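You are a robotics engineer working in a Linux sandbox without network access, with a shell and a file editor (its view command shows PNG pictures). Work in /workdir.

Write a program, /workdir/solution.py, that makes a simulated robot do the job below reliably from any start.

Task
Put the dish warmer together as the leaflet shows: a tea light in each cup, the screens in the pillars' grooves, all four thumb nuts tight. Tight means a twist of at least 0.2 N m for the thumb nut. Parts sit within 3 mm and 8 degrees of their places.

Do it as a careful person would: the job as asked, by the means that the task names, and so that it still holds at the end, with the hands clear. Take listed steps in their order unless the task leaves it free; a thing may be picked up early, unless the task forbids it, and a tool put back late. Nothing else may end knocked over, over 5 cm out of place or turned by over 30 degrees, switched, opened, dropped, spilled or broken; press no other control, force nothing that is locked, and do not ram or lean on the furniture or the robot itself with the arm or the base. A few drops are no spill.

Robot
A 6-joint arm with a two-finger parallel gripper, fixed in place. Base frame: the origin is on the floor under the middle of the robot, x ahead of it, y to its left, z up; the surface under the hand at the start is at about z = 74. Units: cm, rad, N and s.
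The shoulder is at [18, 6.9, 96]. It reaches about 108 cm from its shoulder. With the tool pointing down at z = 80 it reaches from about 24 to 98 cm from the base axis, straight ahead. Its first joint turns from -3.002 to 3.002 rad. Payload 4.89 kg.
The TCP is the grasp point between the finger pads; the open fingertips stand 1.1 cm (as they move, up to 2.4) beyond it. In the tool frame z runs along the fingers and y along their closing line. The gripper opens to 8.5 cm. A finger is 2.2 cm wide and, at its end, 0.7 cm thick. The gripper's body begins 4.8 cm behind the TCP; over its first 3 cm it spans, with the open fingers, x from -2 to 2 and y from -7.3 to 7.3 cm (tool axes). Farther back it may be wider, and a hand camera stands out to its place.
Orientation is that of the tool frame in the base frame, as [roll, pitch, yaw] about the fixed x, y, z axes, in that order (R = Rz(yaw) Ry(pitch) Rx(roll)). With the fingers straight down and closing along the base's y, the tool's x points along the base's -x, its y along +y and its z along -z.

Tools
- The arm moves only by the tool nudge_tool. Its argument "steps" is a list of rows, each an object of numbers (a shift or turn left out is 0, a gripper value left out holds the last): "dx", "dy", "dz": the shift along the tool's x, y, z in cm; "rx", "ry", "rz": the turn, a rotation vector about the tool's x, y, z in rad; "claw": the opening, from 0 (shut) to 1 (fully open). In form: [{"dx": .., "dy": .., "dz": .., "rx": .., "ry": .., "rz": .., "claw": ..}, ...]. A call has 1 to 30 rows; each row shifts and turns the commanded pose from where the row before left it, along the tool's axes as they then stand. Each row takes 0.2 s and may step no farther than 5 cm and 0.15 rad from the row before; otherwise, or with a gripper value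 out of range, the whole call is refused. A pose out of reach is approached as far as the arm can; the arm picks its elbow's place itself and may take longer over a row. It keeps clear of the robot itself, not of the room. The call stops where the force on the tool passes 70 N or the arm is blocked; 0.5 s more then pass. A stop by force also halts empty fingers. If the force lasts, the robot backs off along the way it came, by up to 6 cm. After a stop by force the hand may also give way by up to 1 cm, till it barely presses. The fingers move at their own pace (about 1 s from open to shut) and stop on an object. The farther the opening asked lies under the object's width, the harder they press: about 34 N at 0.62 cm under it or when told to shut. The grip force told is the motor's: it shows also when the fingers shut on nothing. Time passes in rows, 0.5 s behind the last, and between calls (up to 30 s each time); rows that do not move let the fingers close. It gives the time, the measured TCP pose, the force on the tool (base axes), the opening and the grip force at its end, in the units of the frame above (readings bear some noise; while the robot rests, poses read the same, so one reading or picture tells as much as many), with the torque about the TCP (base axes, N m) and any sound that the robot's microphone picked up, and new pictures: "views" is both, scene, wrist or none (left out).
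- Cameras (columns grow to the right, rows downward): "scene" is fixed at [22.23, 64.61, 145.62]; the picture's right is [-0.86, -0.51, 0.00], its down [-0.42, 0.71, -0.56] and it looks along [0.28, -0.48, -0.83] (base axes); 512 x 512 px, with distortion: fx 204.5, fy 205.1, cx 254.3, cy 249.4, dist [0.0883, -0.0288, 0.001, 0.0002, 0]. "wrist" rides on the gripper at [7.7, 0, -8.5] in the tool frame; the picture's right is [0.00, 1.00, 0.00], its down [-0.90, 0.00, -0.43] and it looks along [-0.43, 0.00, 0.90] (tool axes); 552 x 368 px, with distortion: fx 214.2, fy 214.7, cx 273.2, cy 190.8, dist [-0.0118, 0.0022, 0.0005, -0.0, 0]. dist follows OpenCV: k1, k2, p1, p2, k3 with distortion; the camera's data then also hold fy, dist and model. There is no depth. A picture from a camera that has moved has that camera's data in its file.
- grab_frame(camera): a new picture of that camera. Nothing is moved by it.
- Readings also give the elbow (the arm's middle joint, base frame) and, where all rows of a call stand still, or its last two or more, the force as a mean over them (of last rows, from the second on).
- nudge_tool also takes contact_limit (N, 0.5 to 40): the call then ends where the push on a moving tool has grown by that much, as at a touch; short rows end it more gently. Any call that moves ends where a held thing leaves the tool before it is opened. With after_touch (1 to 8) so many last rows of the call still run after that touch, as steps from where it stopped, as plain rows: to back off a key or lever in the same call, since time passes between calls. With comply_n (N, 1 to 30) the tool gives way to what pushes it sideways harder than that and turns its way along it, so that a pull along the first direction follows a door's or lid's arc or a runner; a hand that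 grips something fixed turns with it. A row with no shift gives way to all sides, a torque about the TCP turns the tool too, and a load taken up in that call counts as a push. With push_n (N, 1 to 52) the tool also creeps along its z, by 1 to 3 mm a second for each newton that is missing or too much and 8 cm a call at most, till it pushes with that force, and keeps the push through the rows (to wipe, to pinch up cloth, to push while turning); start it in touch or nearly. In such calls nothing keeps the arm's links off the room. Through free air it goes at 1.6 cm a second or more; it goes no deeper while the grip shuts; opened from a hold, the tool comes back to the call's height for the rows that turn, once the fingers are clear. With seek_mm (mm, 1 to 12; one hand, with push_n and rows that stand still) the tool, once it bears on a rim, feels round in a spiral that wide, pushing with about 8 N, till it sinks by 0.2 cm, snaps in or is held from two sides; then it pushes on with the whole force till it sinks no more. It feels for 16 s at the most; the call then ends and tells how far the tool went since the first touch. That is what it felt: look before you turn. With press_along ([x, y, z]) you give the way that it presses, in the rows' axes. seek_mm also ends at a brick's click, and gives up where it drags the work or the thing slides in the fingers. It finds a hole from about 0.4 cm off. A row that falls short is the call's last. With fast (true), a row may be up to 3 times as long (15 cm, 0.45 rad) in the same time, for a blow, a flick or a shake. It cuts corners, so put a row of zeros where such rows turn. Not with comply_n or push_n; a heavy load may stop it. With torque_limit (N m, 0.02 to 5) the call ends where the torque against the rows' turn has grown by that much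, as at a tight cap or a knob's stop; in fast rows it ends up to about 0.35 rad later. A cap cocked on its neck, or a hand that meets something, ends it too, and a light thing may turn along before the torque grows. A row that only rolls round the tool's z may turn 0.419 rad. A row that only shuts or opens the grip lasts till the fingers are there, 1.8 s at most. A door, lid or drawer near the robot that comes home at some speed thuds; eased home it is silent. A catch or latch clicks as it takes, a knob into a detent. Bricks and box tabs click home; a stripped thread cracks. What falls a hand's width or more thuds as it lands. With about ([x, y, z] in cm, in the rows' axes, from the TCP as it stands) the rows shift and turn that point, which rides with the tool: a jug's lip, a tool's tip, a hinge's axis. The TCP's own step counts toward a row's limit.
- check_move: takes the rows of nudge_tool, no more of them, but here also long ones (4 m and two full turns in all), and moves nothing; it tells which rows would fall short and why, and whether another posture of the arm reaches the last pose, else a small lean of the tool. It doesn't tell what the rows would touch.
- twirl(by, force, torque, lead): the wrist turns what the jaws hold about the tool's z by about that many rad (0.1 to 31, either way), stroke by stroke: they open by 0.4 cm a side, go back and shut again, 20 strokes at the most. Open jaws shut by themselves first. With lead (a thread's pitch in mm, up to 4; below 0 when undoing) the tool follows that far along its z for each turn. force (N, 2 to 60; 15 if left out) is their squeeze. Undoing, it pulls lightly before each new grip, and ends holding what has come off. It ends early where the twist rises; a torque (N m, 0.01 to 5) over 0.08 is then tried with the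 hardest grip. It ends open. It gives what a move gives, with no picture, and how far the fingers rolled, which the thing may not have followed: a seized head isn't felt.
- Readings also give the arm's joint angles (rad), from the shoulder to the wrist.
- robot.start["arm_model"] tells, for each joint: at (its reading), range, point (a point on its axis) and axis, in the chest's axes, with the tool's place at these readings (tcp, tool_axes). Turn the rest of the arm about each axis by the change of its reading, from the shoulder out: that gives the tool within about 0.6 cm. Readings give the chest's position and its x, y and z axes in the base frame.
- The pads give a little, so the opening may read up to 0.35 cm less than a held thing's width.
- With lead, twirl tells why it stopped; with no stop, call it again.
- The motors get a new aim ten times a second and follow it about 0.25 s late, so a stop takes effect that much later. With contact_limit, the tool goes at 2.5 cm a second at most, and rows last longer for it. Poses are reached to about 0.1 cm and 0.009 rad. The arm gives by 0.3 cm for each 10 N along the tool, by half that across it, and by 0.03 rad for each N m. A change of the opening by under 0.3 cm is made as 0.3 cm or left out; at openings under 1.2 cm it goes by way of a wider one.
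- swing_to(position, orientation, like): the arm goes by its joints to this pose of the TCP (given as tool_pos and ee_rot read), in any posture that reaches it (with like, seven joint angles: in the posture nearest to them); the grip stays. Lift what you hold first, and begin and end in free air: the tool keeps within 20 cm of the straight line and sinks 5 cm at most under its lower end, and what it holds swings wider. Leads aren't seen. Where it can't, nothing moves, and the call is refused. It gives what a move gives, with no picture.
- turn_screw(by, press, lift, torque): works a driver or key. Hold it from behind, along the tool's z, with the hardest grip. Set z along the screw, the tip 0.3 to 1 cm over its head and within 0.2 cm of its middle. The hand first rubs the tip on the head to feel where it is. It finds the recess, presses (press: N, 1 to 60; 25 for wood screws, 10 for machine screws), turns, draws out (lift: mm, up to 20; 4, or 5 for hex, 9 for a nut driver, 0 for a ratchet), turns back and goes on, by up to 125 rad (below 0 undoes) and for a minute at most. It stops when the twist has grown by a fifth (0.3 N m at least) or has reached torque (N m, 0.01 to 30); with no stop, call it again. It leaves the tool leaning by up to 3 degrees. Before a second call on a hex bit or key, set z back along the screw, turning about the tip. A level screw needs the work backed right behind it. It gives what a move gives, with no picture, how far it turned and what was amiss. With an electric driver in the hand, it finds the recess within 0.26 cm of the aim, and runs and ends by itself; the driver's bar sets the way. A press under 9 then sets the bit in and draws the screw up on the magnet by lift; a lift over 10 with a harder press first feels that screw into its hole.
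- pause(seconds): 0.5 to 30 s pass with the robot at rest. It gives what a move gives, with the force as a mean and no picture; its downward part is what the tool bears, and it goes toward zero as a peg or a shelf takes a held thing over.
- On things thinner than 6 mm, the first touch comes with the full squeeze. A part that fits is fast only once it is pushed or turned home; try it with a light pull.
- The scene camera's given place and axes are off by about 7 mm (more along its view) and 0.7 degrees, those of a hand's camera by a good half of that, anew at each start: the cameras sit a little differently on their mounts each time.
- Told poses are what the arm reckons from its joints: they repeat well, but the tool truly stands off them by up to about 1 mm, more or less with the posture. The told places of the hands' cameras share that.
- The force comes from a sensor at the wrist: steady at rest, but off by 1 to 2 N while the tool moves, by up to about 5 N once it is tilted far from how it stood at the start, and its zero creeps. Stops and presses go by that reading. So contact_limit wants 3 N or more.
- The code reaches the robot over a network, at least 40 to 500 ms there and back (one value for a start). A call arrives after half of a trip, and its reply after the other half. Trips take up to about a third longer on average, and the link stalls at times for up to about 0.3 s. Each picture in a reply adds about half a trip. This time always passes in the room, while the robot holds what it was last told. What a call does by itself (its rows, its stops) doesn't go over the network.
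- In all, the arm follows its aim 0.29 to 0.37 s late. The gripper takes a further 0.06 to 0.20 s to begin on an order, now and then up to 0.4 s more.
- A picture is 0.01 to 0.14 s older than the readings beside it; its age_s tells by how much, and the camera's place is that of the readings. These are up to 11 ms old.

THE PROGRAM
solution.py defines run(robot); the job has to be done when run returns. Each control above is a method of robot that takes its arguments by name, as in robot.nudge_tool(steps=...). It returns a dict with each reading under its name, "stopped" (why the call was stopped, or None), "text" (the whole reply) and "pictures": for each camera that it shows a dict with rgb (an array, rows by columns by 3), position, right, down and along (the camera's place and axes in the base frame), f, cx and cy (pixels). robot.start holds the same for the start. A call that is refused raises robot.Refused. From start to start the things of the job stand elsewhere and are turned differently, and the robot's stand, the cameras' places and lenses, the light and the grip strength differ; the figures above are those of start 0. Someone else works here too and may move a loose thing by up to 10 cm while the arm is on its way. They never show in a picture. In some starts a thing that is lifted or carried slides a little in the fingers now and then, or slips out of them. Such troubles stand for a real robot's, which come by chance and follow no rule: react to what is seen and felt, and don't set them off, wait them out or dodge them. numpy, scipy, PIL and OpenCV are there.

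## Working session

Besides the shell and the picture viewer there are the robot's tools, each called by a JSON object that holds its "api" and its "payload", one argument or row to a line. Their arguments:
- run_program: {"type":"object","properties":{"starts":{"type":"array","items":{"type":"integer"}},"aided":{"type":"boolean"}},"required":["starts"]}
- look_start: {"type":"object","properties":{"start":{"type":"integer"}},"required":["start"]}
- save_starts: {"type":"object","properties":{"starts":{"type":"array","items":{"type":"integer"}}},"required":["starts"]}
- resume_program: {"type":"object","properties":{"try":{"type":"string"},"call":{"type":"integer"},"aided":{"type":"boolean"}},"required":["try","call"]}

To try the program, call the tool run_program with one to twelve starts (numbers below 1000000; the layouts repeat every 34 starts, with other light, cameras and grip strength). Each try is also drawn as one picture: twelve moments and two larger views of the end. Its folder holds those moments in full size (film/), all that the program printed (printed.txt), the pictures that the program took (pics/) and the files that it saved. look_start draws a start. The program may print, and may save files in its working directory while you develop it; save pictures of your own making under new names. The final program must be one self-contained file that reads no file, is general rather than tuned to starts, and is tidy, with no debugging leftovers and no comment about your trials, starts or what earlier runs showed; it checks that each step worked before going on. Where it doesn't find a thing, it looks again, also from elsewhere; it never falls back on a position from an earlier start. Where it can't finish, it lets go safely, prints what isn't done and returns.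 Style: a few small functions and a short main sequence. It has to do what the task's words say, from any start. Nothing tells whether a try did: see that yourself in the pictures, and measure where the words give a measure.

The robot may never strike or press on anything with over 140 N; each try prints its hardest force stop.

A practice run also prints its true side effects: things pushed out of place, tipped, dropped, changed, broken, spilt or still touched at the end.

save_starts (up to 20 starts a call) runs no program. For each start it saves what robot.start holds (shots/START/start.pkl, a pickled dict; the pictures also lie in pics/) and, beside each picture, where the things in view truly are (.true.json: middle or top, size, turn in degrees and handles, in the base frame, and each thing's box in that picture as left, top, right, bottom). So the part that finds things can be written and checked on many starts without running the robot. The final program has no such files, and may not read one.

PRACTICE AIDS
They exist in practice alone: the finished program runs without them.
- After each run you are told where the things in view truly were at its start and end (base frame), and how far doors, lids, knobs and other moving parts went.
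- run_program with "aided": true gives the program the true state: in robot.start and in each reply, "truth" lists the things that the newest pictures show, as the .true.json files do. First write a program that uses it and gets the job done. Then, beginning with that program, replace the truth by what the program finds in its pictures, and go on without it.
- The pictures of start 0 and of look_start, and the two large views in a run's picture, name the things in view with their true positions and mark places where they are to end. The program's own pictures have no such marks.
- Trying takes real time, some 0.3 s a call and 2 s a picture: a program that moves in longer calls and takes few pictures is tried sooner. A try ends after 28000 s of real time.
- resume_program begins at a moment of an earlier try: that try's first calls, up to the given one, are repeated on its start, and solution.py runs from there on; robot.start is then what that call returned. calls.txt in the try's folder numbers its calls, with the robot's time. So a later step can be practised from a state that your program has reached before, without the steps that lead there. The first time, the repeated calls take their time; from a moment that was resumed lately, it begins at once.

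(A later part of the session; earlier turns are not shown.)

```bash
cd /workdir; ls -la . dev dev/src runs; cat dev/src/a_geom.py dev/src/b_arm.py
```

```text
.:
total 40
drwxr-xr-x  7 agent agent 4096 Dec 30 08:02 .
drwxr-xr-x 22 root  root  4096 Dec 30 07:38 ..
drwxr-xr-x  4 agent agent 4096 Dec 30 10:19 dev
drwxr-xr-x  2 agent agent 4096 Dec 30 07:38 pics
drwxr-xr-x 20 agent agent 4096 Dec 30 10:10 runs
drwxr-xr-x 36 agent agent 4096 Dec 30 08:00 shots
-rw-r--r--  1 agent agent 9794 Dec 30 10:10 solution.py
drwxr-xr-x  3 agent agent 4096 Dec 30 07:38 start0

dev:
total 152
drwxr-xr-x 4 agent agent 4096 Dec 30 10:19 .
drwxr-xr-x 7 agent agent 4096 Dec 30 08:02 ..
-rw-r--r-- 1 agent agent 1767 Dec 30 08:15 c1.py
-rw-r--r-- 1 agent agent 1862 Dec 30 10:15 dv.py
-rw-r--r-- 1 agent agent 1030 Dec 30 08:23 exp1.py
-rw-r--r-- 1 agent agent 4194 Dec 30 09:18 exp2.py
-rw-r--r-- 1 agent agent 4737 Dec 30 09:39 exp3.py
-rw-r--r-- 1 agent agent 3749 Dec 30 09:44 exp4.py
-rw-r--r-- 1 agent agent  712 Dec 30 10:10 exp5.py
-rw-r--r-- 1 agent agent 1305 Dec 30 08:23 hooks.py
-rw-r--r-- 1 agent agent 2027 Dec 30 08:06 layouts.py
-rw-r--r-- 1 agent agent 1831 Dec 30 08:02 lib0.py
-rw-r--r-- 1 agent agent 1121 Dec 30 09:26 logm.py
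-rw-r--r-- 1 agent agent  232 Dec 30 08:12 m0.npy
-rw-r--r-- 1 agent agent  232 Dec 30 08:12 m1.npy
-rw-r--r-- 1 agent agent 1437 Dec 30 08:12 m1.py
-rw-r--r-- 1 agent agent 4045 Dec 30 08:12 m2.py
-rw-r--r-- 1 agent agent 3057 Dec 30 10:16 m3.py
-rw-r--r-- 1 agent agent 1696 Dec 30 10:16 m4.py
-rw-r--r-- 1 agent agent 3204 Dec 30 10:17 m5.py
-rw-r--r-- 1 agent agent 1731 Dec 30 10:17 m6.py
-rw-r--r-- 1 agent agent 2613 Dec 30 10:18 m7.py
-rw-r--r-- 1 agent agent 3900 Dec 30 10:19 m8.py
-rw-r--r-- 1 agent agent  860 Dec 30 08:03 mont.py
-rw-r--r-- 1 agent agent  256 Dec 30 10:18 mount_start0.npy
-rw-r--r-- 1 agent agent  256 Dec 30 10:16 mount_start1.npy
-rw-r--r-- 1 agent agent  256 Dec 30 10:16 mount_start8.npy
drwxr-xr-x 2 agent agent 4096 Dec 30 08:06 out
-rw-r--r-- 1 agent agent 1369 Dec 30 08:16 q.py
-rw-r--r-- 1 agent agent  668 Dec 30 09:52 room.py
-rw-r--r-- 1 agent agent  728 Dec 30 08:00 sheet.py
drwxr-xr-x 2 agent agent 4096 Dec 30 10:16 src
-rw-r--r-- 1 agent agent  872 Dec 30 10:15 t1.py
-rw-r--r-- 1 agent agent  248 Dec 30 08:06 truth.py
-rw-r--r-- 1 agent agent 4835 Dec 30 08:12 vis0.py

dev/src:
total 36
drwxr-xr-x 2 agent agent 4096 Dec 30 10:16 .
drwxr-xr-x 4 agent agent 4096 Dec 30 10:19 ..
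-rw-r--r-- 1 agent agent 2076 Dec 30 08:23 a_geom.py
-rw-r--r-- 1 agent agent 5701 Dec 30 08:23 b_arm.py
-rw-r--r-- 1 agent agent 4938 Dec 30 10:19 c_parts.py
-rw-r--r-- 1 agent agent 6454 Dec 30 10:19 d_view.py

runs:
total 80
drwxr-xr-x 20 agent agent 4096 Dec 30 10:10 .
drwxr-xr-x  7 agent agent 4096 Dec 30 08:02 ..
drwxr-xr-x  3 agent agent 4096 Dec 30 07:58 002_start1
drwxr-xr-x  4 agent agent 4096 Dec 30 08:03 004_start0
drwxr-xr-x  4 agent agent 4096 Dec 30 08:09 005_start0
drwxr-xr-x  4 agent agent 4096 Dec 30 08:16 006_start0
drwxr-xr-x  4 agent agent 4096 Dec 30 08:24 007_start0
drwxr-xr-x  4 agent agent 4096 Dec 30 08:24 007_start1
drwxr-xr-x  4 agent agent 4096 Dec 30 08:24 007_start13
drwxr-xr-x  4 agent agent 4096 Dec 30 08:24 007_start14
drwxr-xr-x  4 agent agent 4096 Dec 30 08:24 007_start2
drwxr-xr-x  4 agent agent 4096 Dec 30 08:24 007_start24
drwxr-xr-x  4 agent agent 4096 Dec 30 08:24 007_start5
drwxr-xr-x  4 agent agent 4096 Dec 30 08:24 007_start8
drwxr-xr-x  4 agent agent 4096 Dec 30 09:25 008_start0
drwxr-xr-x  4 agent agent 4096 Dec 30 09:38 009_start0
drwxr-xr-x  4 agent agent 4096 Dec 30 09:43 010_start0
drwxr-xr-x  4 agent agent 4096 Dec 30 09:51 011_start0
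drwxr-xr-x  4 agent agent 4096 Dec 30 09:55 012_start0
drwxr-xr-x  4 agent agent 4096 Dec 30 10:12 013_start0
"""Puts the dish warmer together: cups, tea lights, pillars, screens, grate and thumb nuts.

Lengths are in cm and angles in rad. A pose is a 4 x 4 matrix in the robot's base frame. The origin
of a part is the middle of its underside (of a pillar: the middle of the bore), with z up.
"""
import itertools
import math

import cv2
import numpy as np
from scipy.spatial.transform import Rotation

TABLE = 74.0
UP = np.array([0.0, 0.0, 1.0])
SIGNS = list(itertools.product((1, -1), repeat=2))


class Trouble(Exception):
    """A step did not work out; the message tells what was seen or felt."""


# ---------------------------------------------------------------- poses

def pose(place=(0, 0, 0), turn=(0, 0, 0)):
    matrix = np.eye(4)
    matrix[:3, :3] = cv2.Rodrigues(np.array(turn, float))[0]
    matrix[:3, 3] = place
    return matrix


def upright(x, y, z, yaw=0.0):
    return pose((x, y, z), (0, 0, yaw))


def shifted(frame, by):
    return pose(by) @ frame


def raised(frame, by):
    return shifted(frame, by * UP)


def inverse(frame):
    return np.linalg.inv(frame)


def carry(frame, points):
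    return np.asarray(points) @ frame[:3, :3].T + frame[:3, 3]


def turn_of(frame):
    return Rotation.from_matrix(frame[:3, :3]).as_rotvec()


def yaw_of(frame):
    return math.atan2(frame[1, 0], frame[0, 0])


def wrap(angle, period=2 * math.pi):
    return (angle + period / 2) % period - period / 2


def heading(yaw):
    return np.array([math.cos(yaw), math.sin(yaw), 0.0])


def apart(a, b):
    """Level distance between two poses."""
    return math.dist(a[:2, 3], b[:2, 3])


def hand_pose(place, yaw, lean=(0, 0, 0)):
    """The tool pointing down with its camera facing along yaw, the fingertips swung out by lean."""
    return pose(place, np.cross(lean, UP)) @ pose(turn=yaw * UP) @ np.diag([-1.0, 1, -1, 1])


def yaw_and_lean(tool):
    out = tool[:3, 2] * (1, 1, 0)
    lean = out / np.sinc(math.acos(np.clip(-tool[2, 2], -1, 1)) / math.pi)
    level = pose(turn=np.cross(UP, lean)) @ tool
    return math.atan2(-level[1, 0], -level[0, 0]), lean


# ---------------------------------------------------------------- the arm

SHOULDER = np.array([6.0, 0.0, 96.0])
SIDE_OFFSET, WRIST_LINK, HAND_LENGTH, STRETCH = 13.4, 10.04, 24.18, 81.7
FULL_OPENING = 8.5


def azimuth(place):
    return math.atan2(place[1] - SHOULDER[1], place[0] - SHOULDER[0])


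def posture(tool):
    """First and last joint angle, the reach left over, and the middles of the wrist's housings."""
    wrist = tool[:3, 3] - HAND_LENGTH * tool[:3, 2]
    first = azimuth(wrist) - math.asin(min(1, SIDE_OFFSET / math.dist(wrist[:2], SHOULDER[:2])))
    side = heading(first + math.pi / 2)
    link = np.cross(tool[:3, 2], side)
    link /= np.linalg.norm(link)
    knuckle = wrist - WRIST_LINK * link
    forearm = knuckle - SIDE_OFFSET * side
    last = math.atan2(-link @ tool[:3, 1], -link @ tool[:3, 0])
    return first, -last, STRETCH - math.dist(forearm, SHOULDER), np.array([wrist, knuckle, forearm])


def reachable(*tools, spare=0.6):
    return all(abs(last) < 2.95 and spare < left < 58 for _, last, left, _ in map(posture, tools))


def straight_way(start, goal, step=4.5):
    """Poses from start to goal, turning the way that the last joint's range allows."""
    (yaw, lean), (end_yaw, end_lean) = yaw_and_lean(start), yaw_and_lean(goal)
    (first, last), (end_first, end_last) = posture(start)[:2], posture(goal)[:2]
    swing = end_first - first - end_last + last
    swing += wrap(end_yaw - yaw - swing)
    shift = goal[:3, 3] - start[:3, 3]
    count = math.ceil(max(np.linalg.norm(shift) / step, 0.5,
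                          math.hypot(swing, 1.3 * np.linalg.norm(end_lean - lean)) / 0.135))
    return [hand_pose(start[:3, 3] + s * shift, yaw + s * swing, lean + s * (end_lean - lean))
            for s in np.linspace(0, 1, count + 1)]


def tip_depth(opening):
    """How far the fingertips stand beyond the TCP."""
    return float(np.interp(opening, (2.7, 3.8, 4.8, 6.5, 7.5, 8.5), (2.42, 2.3, 2.14, 1.8, 1.5, 1.11)))


def hand_boxes(opening):
    """Boxes round the fingers, their links, the body and the camera, in the tool frame."""
    half, tip = opening / 2, tip_depth(opening)
    finger = [((-1.1, half, tip - 3.9), (1.1, half + 0.9, tip)),
              ((-1.4, half + 0.3, tip - 4.5), (1.4, half + 1.5, tip - 0.9)),
              ((-1.9, half, -5.5), (1.9, min(half + 4.0, 7.3), tip - 3.6))]
    mirrored = [((lo[0], -hi[1], lo[2]), (hi[0], -lo[1], hi[2])) for lo, hi in finger]
    body = [((-2, -7.3, -9), (2, 7.3, -4.8)), ((-6, -4, -22), (4, 4, -7)), ((4, -2.3, -12), (10.3, 2.3, -7.2))]
    return np.array(finger + mirrored + body)


class Arm:
    """Moves the tool to absolute poses. The robot takes steps from its last aim and does not tell
    that aim, so it is estimated from the readings."""

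    def __init__(self, robot):
        self.robot = robot
        self.read(robot.start)
        self.lose_aim()

    def read(self, reply):
        self.reply = reply
        self.tool = pose(reply["tool_pos"], Rotation.from_euler("xyz", reply["ee_rot"]).as_rotvec())
        self.opening = reply["gripper_width"]
        return reply

    def lose_aim(self):
        self.aim, self.doubt = self.tool.copy(), np.diag([0.06] * 3 + [0.004] * 3) ** 2

    def track_aim(self, goal):
        """One Kalman step: a wrong idea of the aim's turn shows as a miss that grows with the way."""
        spread = np.eye(6)
        spread[:3, 3:] = np.cross(goal[:3, 3] - self.aim[:3, 3], np.eye(3))
        doubt = spread @ self.doubt @ spread.T + np.diag([0.003] * 3 + [0.0001] * 3) ** 2
        miss = np.r_[self.tool[:3, 3] - goal[:3, 3], turn_of(self.tool @ inverse(goal))]
        if np.linalg.norm(miss[:3]) > 0.7 or np.linalg.norm(miss[3:]) > 0.03:
            return self.lose_aim()
        gain = doubt @ np.linalg.inv(doubt + np.diag([0.04] * 3 + [0.003] * 3) ** 2)
        fix = gain @ miss
        self.aim, self.doubt = pose(turn=fix[3:]) @ goal, doubt - gain @ doubt
        self.aim[:3, 3] = goal[:3, 3] + fix[:3]

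    def move(self, goal, opening=None, step=4.5, look=False, touch=None):
        """Goes straight to goal. With touch (N) it stops at a contact, and tells whether it did."""
        way = straight_way(self.aim, goal, step)
        way += [way[-1]] * (2 if look else 0)
        for i in range(0, len(way) - 1, 30):
            leg = way[i:i + 31]
            rows = [dict(zip(("dx", "dy", "dz", "rx", "ry", "rz"), map(float, [*d[:3, 3], *turn_of(d)])))
                    for d in (inverse(a) @ b for a, b in zip(leg, leg[1:]))]
            if opening is not None:
                rows[0]["claw"] = float(np.clip(opening / FULL_OPENING, 0, 1))
            options = {"contact_limit": touch} if touch else {}
            if look and i + 31 >= len(way):
                options["views"] = "wrist"
            if self.read(self.robot.nudge_tool(steps=rows, **options))["stopped"]:
                return self.stopped(goal, touch)
        if touch:
            self.aim = goal.copy()
        else:
            self.track_aim(goal)
        return False

    def stopped(self, goal, touch):
        why = self.reply["stopped"]
        if not touch or "as much as was asked" not in why:
            self.lose_aim()
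            raise Trouble(why)
        line = goal[:3, 3] - self.aim[:3, 3]
        line /= np.linalg.norm(line)
        self.aim = shifted(self.aim, line * (line @ (self.tool[:3, 3] - self.aim[:3, 3])))
        self.doubt[:3, :3] += np.outer(line, line) * 0.1 ** 2
        return True

    def fingers(self, opening, look=False):
        row = {"claw": float(np.clip(opening / FULL_OPENING, 0, 1))}
        self.read(self.robot.nudge_tool(steps=[row, {"dz": 0.0}], **({"views": "wrist"} if look else {})))
```

```bash
cd /workdir; cat dev/src/c_parts.py dev/src/d_view.py dev/hooks.py dev/dv.py dev/truth.py
```

```text
# ---------------------------------------------------------------- the parts

PLATE_TOP, RING_TOP, ROD_TOP, CUP_FLOOR, PILLAR_HEIGHT, RAIL = 1.2, 1.7, 9.1, 0.5, 6.2, 0.4
RINGS = (-6.8, 0.0, 6.8)
RODS = [(11.5 * sx, 5.5 * sy) for sx, sy in SIGNS]
BARS = (-6.9, -2.3, 2.3, 6.9)


def circle(radius, x=0.0, y=0.0):
    angles = np.linspace(0, 2 * math.pi, int(12 + 10 * radius), endpoint=False)
    return (x, y) + radius / math.cos(angles[1] / 2) * np.c_[np.cos(angles), np.sin(angles)]


def oblong(half_x, half_y, x=0.0, y=0.0):
    return (x, y) + np.array([(-1, -1), (1, -1), (1, 1), (-1, 1)]) * (half_x, half_y)


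def spread(start, end, spacing):
    count = max(1, round(np.linalg.norm(np.subtract(end, start)) / spacing))
    return np.linspace(start, end, 2 * count + 1)[1::2]


def prism(outline, low, high, spacing=0.3, creases=True):
    """Samples of a prism's edges: point, tangent, the normals of the two faces, and whether the
    edge shows when both faces do."""
    ends = np.roll(outline, -1, axis=0)
    ways = np.array([heading(math.atan2(y, x)) for x, y in ends - outline])
    outs, rows = np.cross(ways, UP), []
    for start, end, way, out, before in zip(outline, ends, ways, outs, np.roll(outs, 1, axis=0)):
        for point in spread(start, end, spacing):
            rows += [[*point, high, *way, *UP, *out, creases], [*point, low, *way, *-UP, *out, creases]]
        for z in spread(low, high, 1.5 * spacing):
            rows.append([*start, z, *UP, *before, *out, creases and before @ out < 0.5])
    return np.array(rows, float)


def rim(outline, z, facing=1):
    """Samples of a hole's edge in a face that looks up (1) or down (-1)."""
    rows = prism(outline, z, z)
    rows = rows[rows[:, 8] == facing]
    rows[:, 9:12] = rows[:, 6:9]
    return rows


def plate_edges():
    """The plate's bevelled top edge, trusted only from well inside, where it hides its own shadow."""
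    rows = prism(oblong(13.5, 7.5), 0, PLATE_TOP - 0.13, 0.4, False)
    rows[:, 11] = 0.24
    return rows[rows[:, 8] == 1]


def block(outline, low, high):
    return [(*outline.min(0), low), (*outline.max(0), high)]


def round_blocks(radius, high):
    return [block(oblong(radius * math.cos(a), radius * math.sin(a)), 0, high) for a in (0.4, 0.8, 1.2)]


class Kind:
    """What one sort of part looks like. period is the turn about z that leaves it the same."""

    def __init__(self, name, count, colour, period, edges, blocks):
        self.name, self.count, self.colour, self.period = name, count, colour, period
        self.edges, self.blocks = np.vstack(edges), np.array(blocks, float)
        self.points = np.unique(self.edges[:, :3], axis=0)
        self.middle = (self.points.min(0) + self.points.max(0)) / 2
        self.size = np.ptp(self.points, axis=0)


PILLAR_OUTLINE = np.array([(-1, -1), (1.7, -1), (1.7, -0.22), (1, -0.22), (1, 0.22), (1.7, 0.22), (1.7, 1), (-1, 1)])
GRATE_BLOCKS = ([(oblong(13.5, 1.4, y=y), 0, RAIL) for y in (-5.5, 5.5)]
                + [(oblong(0.45, 6.9, x=x), RAIL, 2.3) for x in BARS])

BASE = Kind("base", 1, "dark", math.pi,
            [plate_edges()] + [prism(circle(0.35, *rod), PLATE_TOP, ROD_TOP, 0.8, False) for rod in RODS],
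            [block(oblong(13.3, 7.3), 0, 1.0)])
CUP = Kind("cup", 3, "teal", 0, [prism(circle(2.4), 0, 1.5, 0.4), rim(circle(2.0), 1.5)],
           round_blocks(2.4, 1.5))
TEA = Kind("tea light", 3, "pale", 0, [prism(circle(1.9), 0, 1.5, 0.4)], round_blocks(1.9, 1.5))
PILLAR = Kind("pillar", 4, "pale", 2 * math.pi,
              [prism(PILLAR_OUTLINE, 0, PILLAR_HEIGHT), rim(circle(0.42), PILLAR_HEIGHT), rim(circle(0.42), 0, -1)],
              [block(oblong(1, 1), 0, PILLAR_HEIGHT)]
              + [block(oblong(0.35, 0.39, 1.35, y), 0, PILLAR_HEIGHT) for y in (-0.61, 0.61)])
SCREEN = Kind("screen", 2, "copper", math.pi, [prism(oblong(10.4, 0.15), 0, 4.6, 0.3, False)],
              [block(oblong(10.4, 0.15), 0, 4.6)])
GRATE = Kind("grate", 1, "red", math.pi,
             [prism(*part, 0.6, False) for part in GRATE_BLOCKS] + [rim(circle(0.47, *rod), RAIL) for rod in RODS],
             [block(*part) for part in GRATE_BLOCKS])
NUT = Kind("thumb nut", 4, "brass", 0,
           [prism(circle(1.32), 0, 1.5), rim(circle(0.39), 1.5), rim(circle(0.39), 0, -1)], round_blocks(1.32, 1.5))
KINDS = (BASE, CUP, TEA, PILLAR, SCREEN, GRATE, NUT)


class Thing:
    """One part and where it is believed to be. seat is its place on the base, once it sits there."""

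    def __init__(self, kind, at):
        self.kind, self.pose, self.seat, self.held = kind, at, None, False

    @property
    def middle(self):
        return carry(self.pose, self.kind.middle)

    @property
    def floor(self):
        """The height under which its edges are lost in the shadow at its foot."""
        return -math.inf if self.held else self.points[:, 2].min()

    @property
    def points(self):
        return carry(self.pose, self.kind.points)


# ---------------------------------------------------------------- pictures

def ramp(value, zero, one):
    return np.clip((value - zero) / (one - zero), 0, 1)


def sample(image, pixels):
    flat = np.asarray(pixels, np.float32).reshape(-1, pixels.shape[-2], 2)
    found = cv2.remap(image, flat, None, cv2.INTER_LINEAR)
    return found.reshape(pixels.shape[:-1] + image.shape[2:])


class View:
    """A picture of the wrist camera. mount is the camera's true pose relative to the told one."""

    def __init__(self, picture, tool, opening, mount):
        self.picture, self.tool = picture, tool
        self.told = pose(picture["position"])
        self.told[:3, :3] = Rotation.from_matrix(np.c_[picture["right"], picture["down"], picture["along"]]).as_matrix()
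        self.camera = self.told @ mount
        rgb = picture["rgb"].astype(np.float32)
        self.light = (rgb / 255) ** 2.2
        self.log = np.log(cv2.GaussianBlur(rgb, (0, 0), 0.8) + 6)
        self.clear = np.zeros(rgb.shape[:2], np.float32)
        self.clear[3:-3, 3:-3] = 1
        for box in hand_boxes(opening)[:7]:
            corners = self.project(carry(tool, list(itertools.product(*box.T))))
            cv2.fillConvexPoly(self.clear, cv2.convexHull(corners.round().astype(np.int32)), 0)

    def project(self, points, camera=None):
        local = carry(inverse(self.camera if camera is None else camera), points)
        x, y = (local[..., i] / np.maximum(local[..., 2], 0.01) for i in (0, 1))
        k1, k2, p1, p2, k3 = self.picture["dist"]
        r = np.minimum(x * x + y * y, 4)
        radial = 1 + r * (k1 + r * (k2 + r * k3))
        bent = np.stack([x * radial + 2 * p1 * x * y + p2 * (r + 2 * x * x),
                         y * radial + 2 * p2 * x * y + p1 * (r + 2 * y * y)], -1)
        return bent * (self.picture["f"], self.picture["fy"]) + (self.picture["cx"] - 0.5, self.picture["cy"] - 0.5)

    def hidden(self, points, things):
        """Which points lie behind a block of one of the things."""
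        covered = np.zeros(len(points), bool)
        for thing in things:
            to_part = inverse(thing.pose)
            start = carry(to_part, points)[:, None]
            ray = carry(to_part, self.camera[:3, 3]) - start + 1e-9
            low, high = ((thing.kind.blocks[:, i] + inset - start) / ray for i, inset in ((0, 0.04), (1, -0.04)))
            enter, leave = np.minimum(low, high).max(2), np.maximum(low, high).min(2)
            covered |= ((enter < leave) & (leave > 0) & (enter < 1)).any(1)
        return covered

    def edges(self, thing, others=()):
        """The thing's edge samples in this picture: points, their normals in the picture, and the
        share of its edges that nothing covers."""
        edges = thing.kind.edges
        eye = carry(inverse(thing.pose), self.camera[:3, 3]) - edges[:, :3]
        first, second = ((eye * edges[:, i:i + 3]).sum(1) > 0 for i in (6, 9))
        edges = edges[(first != second) | (first & second & (edges[:, 12] > 0))]
        points = carry(thing.pose, edges[:, :3])
        edges = edges[(points[:, 2] > thing.floor + 0.15) & ~self.hidden(points, [thing])]
        points = carry(thing.pose, edges[:, :3])
        pixels = self.project(points)
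        tangents = self.project(carry(thing.pose, edges[:, :3] + 0.01 * edges[:, 3:6])) - pixels
        normals = tangents[:, ::-1] * (1, -1) / (np.linalg.norm(tangents, axis=1, keepdims=True) + 1e-9)
        shown = (sample(self.clear, pixels) > 0.9) & ~self.hidden(points, others)
        return points[shown], normals[shown], shown.mean()

    def nearest_edges(self, pixels, normals, reach):
        """For each pixel, how far along its normal the likeliest edge lies, and that edge's contrast."""
        steps = np.arange(-reach - 1, reach + 1.01, 0.25)
        lines = pixels[:, None] + steps[:, None] * normals[:, None]
        along = (normals[:, ::-1] * (1, -1))[:, None]
        profile = sum(sample(self.light, lines + k * along) for k in (-1, 0, 1)) / 3
        profile = cv2.GaussianBlur(profile, (5, 1), 1.2)
        slope = np.linalg.norm(profile[:, 4:] - profile[:, :-4], axis=2)
        contrast = (slope / (np.linalg.norm(profile[:, 2:-2], axis=2) + 0.03))[:, 1:-1]
        before, here, after = slope[:, :-2], slope[:, 1:-1], slope[:, 2:]
        contrast = contrast * ((here >= after) & (here > before))
        offsets = steps[3:-3] + 0.125 * (after - before) / np.maximum(2 * here - before - after, 1e-6)
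        best = np.arange(len(pixels)), np.argmax(contrast * np.exp(-(steps[3:-3] / reach) ** 2), axis=1)
        return np.clip(offsets[best], -reach, reach), contrast[best]


def nudged(frame, change):
    """The motion that shifts and turns by change, in the axes of frame."""
    return frame @ pose(change[:3], change[3:]) @ inverse(frame)


def fit(thing, views, frame, doubt, others=(), mount_doubt=(0,) * 6, reaches=(3, 2, 1.5)):
    """Moves the thing so that its edges lie on those in the pictures. doubt is how far it may shift
    and turn in the axes of frame. With mount_doubt the camera's mount is corrected too."""
    doubt = np.r_[doubt, mount_doubt]
    probes = np.diag(doubt)[doubt > 0] * 1e-3
    start, cameras, total = thing.pose, [view.camera for view in views], np.zeros(len(probes))
    for reach in reaches:
        found = []
        for view in views:
            points, normals, _ = view.edges(thing, others)
            if len(points):
                pixels = view.project(points)
                moves = [view.project(carry(nudged(frame, p[:6]), points), view.camera @ pose(p[6:9], p[9:])) - pixels
                         for p in probes]
                found.append(np.c_[(*view.nearest_edges(pixels, normals, reach), (moves * normals).sum(2).T * 1e3)])
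        if not found:
            return
        found = np.vstack(found)
        offsets, contrast, slopes = found[:, 0], found[:, 1], found[:, 2:]
        step = np.zeros(len(probes))
        for width in np.geomspace(reach, 0.5, 6):
            weights = ramp(contrast, 0.03, 0.2) / (1 + ((offsets - slopes @ step) / width) ** 2) ** 2 / 0.5 ** 2
            step = np.linalg.solve(slopes.T * weights @ slopes + np.eye(len(step)), slopes.T * weights @ offsets - total)
        total += step
        change = total @ probes * 1e3
        thing.pose = nudged(frame, change[:6]) @ start
        for view, camera in zip(views, cameras):
            view.camera = camera @ pose(change[6:9], change[9:])




# ================================================================ development only
import pickle as _pk, time as _time
class Spy:
    def __init__(s, robot):
        s._r = robot; s.start = robot.start; s.Refused = robot.Refused; s.last = robot.start; s.n = 0; s.log = []; s.pics = []
        s._keep(robot.start, 'start', {})
    def _keep(s, o, name, kw):
        if 'tool_pos' in o: s.last = o
        e = {k: v for k, v in o.items() if k not in ('pictures', 'arm_model')}; e.update(n=s.n, call=name, kw=kw)
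        if o.get('pictures') and 'wrist' in o['pictures']:
            e['pic'] = {k: v for k, v in o['pictures']['wrist'].items() if k != 'rgb'}
            e['state'] = {k: s.last[k] for k in ('tool_pos', 'ee_rot', 'gripper_width', 'clock')}
            e['png'] = cv2.imencode('.png', o['pictures']['wrist']['rgb'])[1]
        s.log.append(e)
    def __getattr__(s, name):
        f = getattr(s._r, name)
        def call(**kw):
            o = f(**kw); s.n += 1; s._keep(o, name, kw); return o
        return call
    def dump(s):
        _pk.dump(s.log, open('log.pkl', 'wb'))
SPY = None
_run = run
def run(robot):
    global SPY
    SPY = Spy(robot); t = _time.process_time()
    try:
        _run(SPY)
    finally:
        SPY.dump(); print('cpu', round(_time.process_time() - t, 1))
import sys,pickle,glob,time,math
import numpy as np,cv2
np.set_printoptions(precision=3,suppress=True,linewidth=170)
for _f in sorted(glob.glob('/workdir/dev/src/[a-z]_*.py')): exec(compile(open(_f).read(),_f,'exec'))
NAMES={'candle cup':CUP,'tea light':TEA,'grooved pillar':PILLAR,'wind screen':SCREEN,'top grate':GRATE,'thumb nut':NUT,'warmer base':BASE}
def loadlog(run):
    return pickle.load(open(glob.glob(f'/workdir/runs/{run}*')[0]+'/log.pkl','rb'))
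def toolof(s): return pose(s['tool_pos'],Rotation.from_euler('xyz',s['ee_rot']).as_rotvec())
def viewof(e,mount=np.eye(4)):
    p=dict(e['pic'],rgb=cv2.imdecode(e['png'],1)); v=View(p,toolof(e['state']),e['state']['gripper_width'],mount); v.e=e; return v
def tthing(t):
    k=NAMES[t['name']]; p=upright(t['centre'][0],t['centre'][1],t['foot_top_z'][0],math.radians(t['yaw']))
    return Thing(k,p@pose((-0.35,0,0)) if k is PILLAR else p)
def draw(v,things,sc=3,pad=14,box=None,others=()):
    uv=[v.project(v.edges(t,others)[0]) for t in things]; uv=np.vstack(uv+[np.zeros((0,2))]); h,w=v.clear.shape
    if box is None:
        if len(uv)==0: box=(0,0,w,h)
        else: box=(*np.clip(uv.min(0)-pad,0,[w-2,h-2]).astype(int),*np.clip(uv.max(0)+pad,2,[w,h]).astype(int))
    x0,y0,x1,y1=box
    im=cv2.resize(v.picture['rgb'][y0:y1,x0:x1,::-1],None,fx=sc,fy=sc,interpolation=cv2.INTER_CUBIC)
    for p in uv: cv2.circle(im,tuple(((p-[x0,y0]+.5)*sc-.5).round().astype(int).tolist()),1 if sc>2 else 0,(0,255,0),-1)
    return im
def tile(ims,cols,out='/workdir/dev/out/a.jpg'):
    rows=[]
    for r in range(0,len(ims),cols):
        h=max(i.shape[0] for i in ims[r:r+cols]); rows.append(np.hstack([cv2.copyMakeBorder(i,0,h-i.shape[0]+2,0,2,0) for i in ims[r:r+cols]]))
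    w=max(r.shape[1] for r in rows)
    cv2.imwrite(out,np.vstack([cv2.copyMakeBorder(r,0,0,0,w-r.shape[1],0) for r in rows]),[1,92])
import json,numpy as np
def truth(i):
    t={}
    for c in ('scene','wrist'):
        for o in json.load(open(f'/workdir/shots/{i%34}/pics/000_{c}.true.json'))['things']:
            t[(o['name'],tuple(o['centre']))]=o
    return list(t.values())
```

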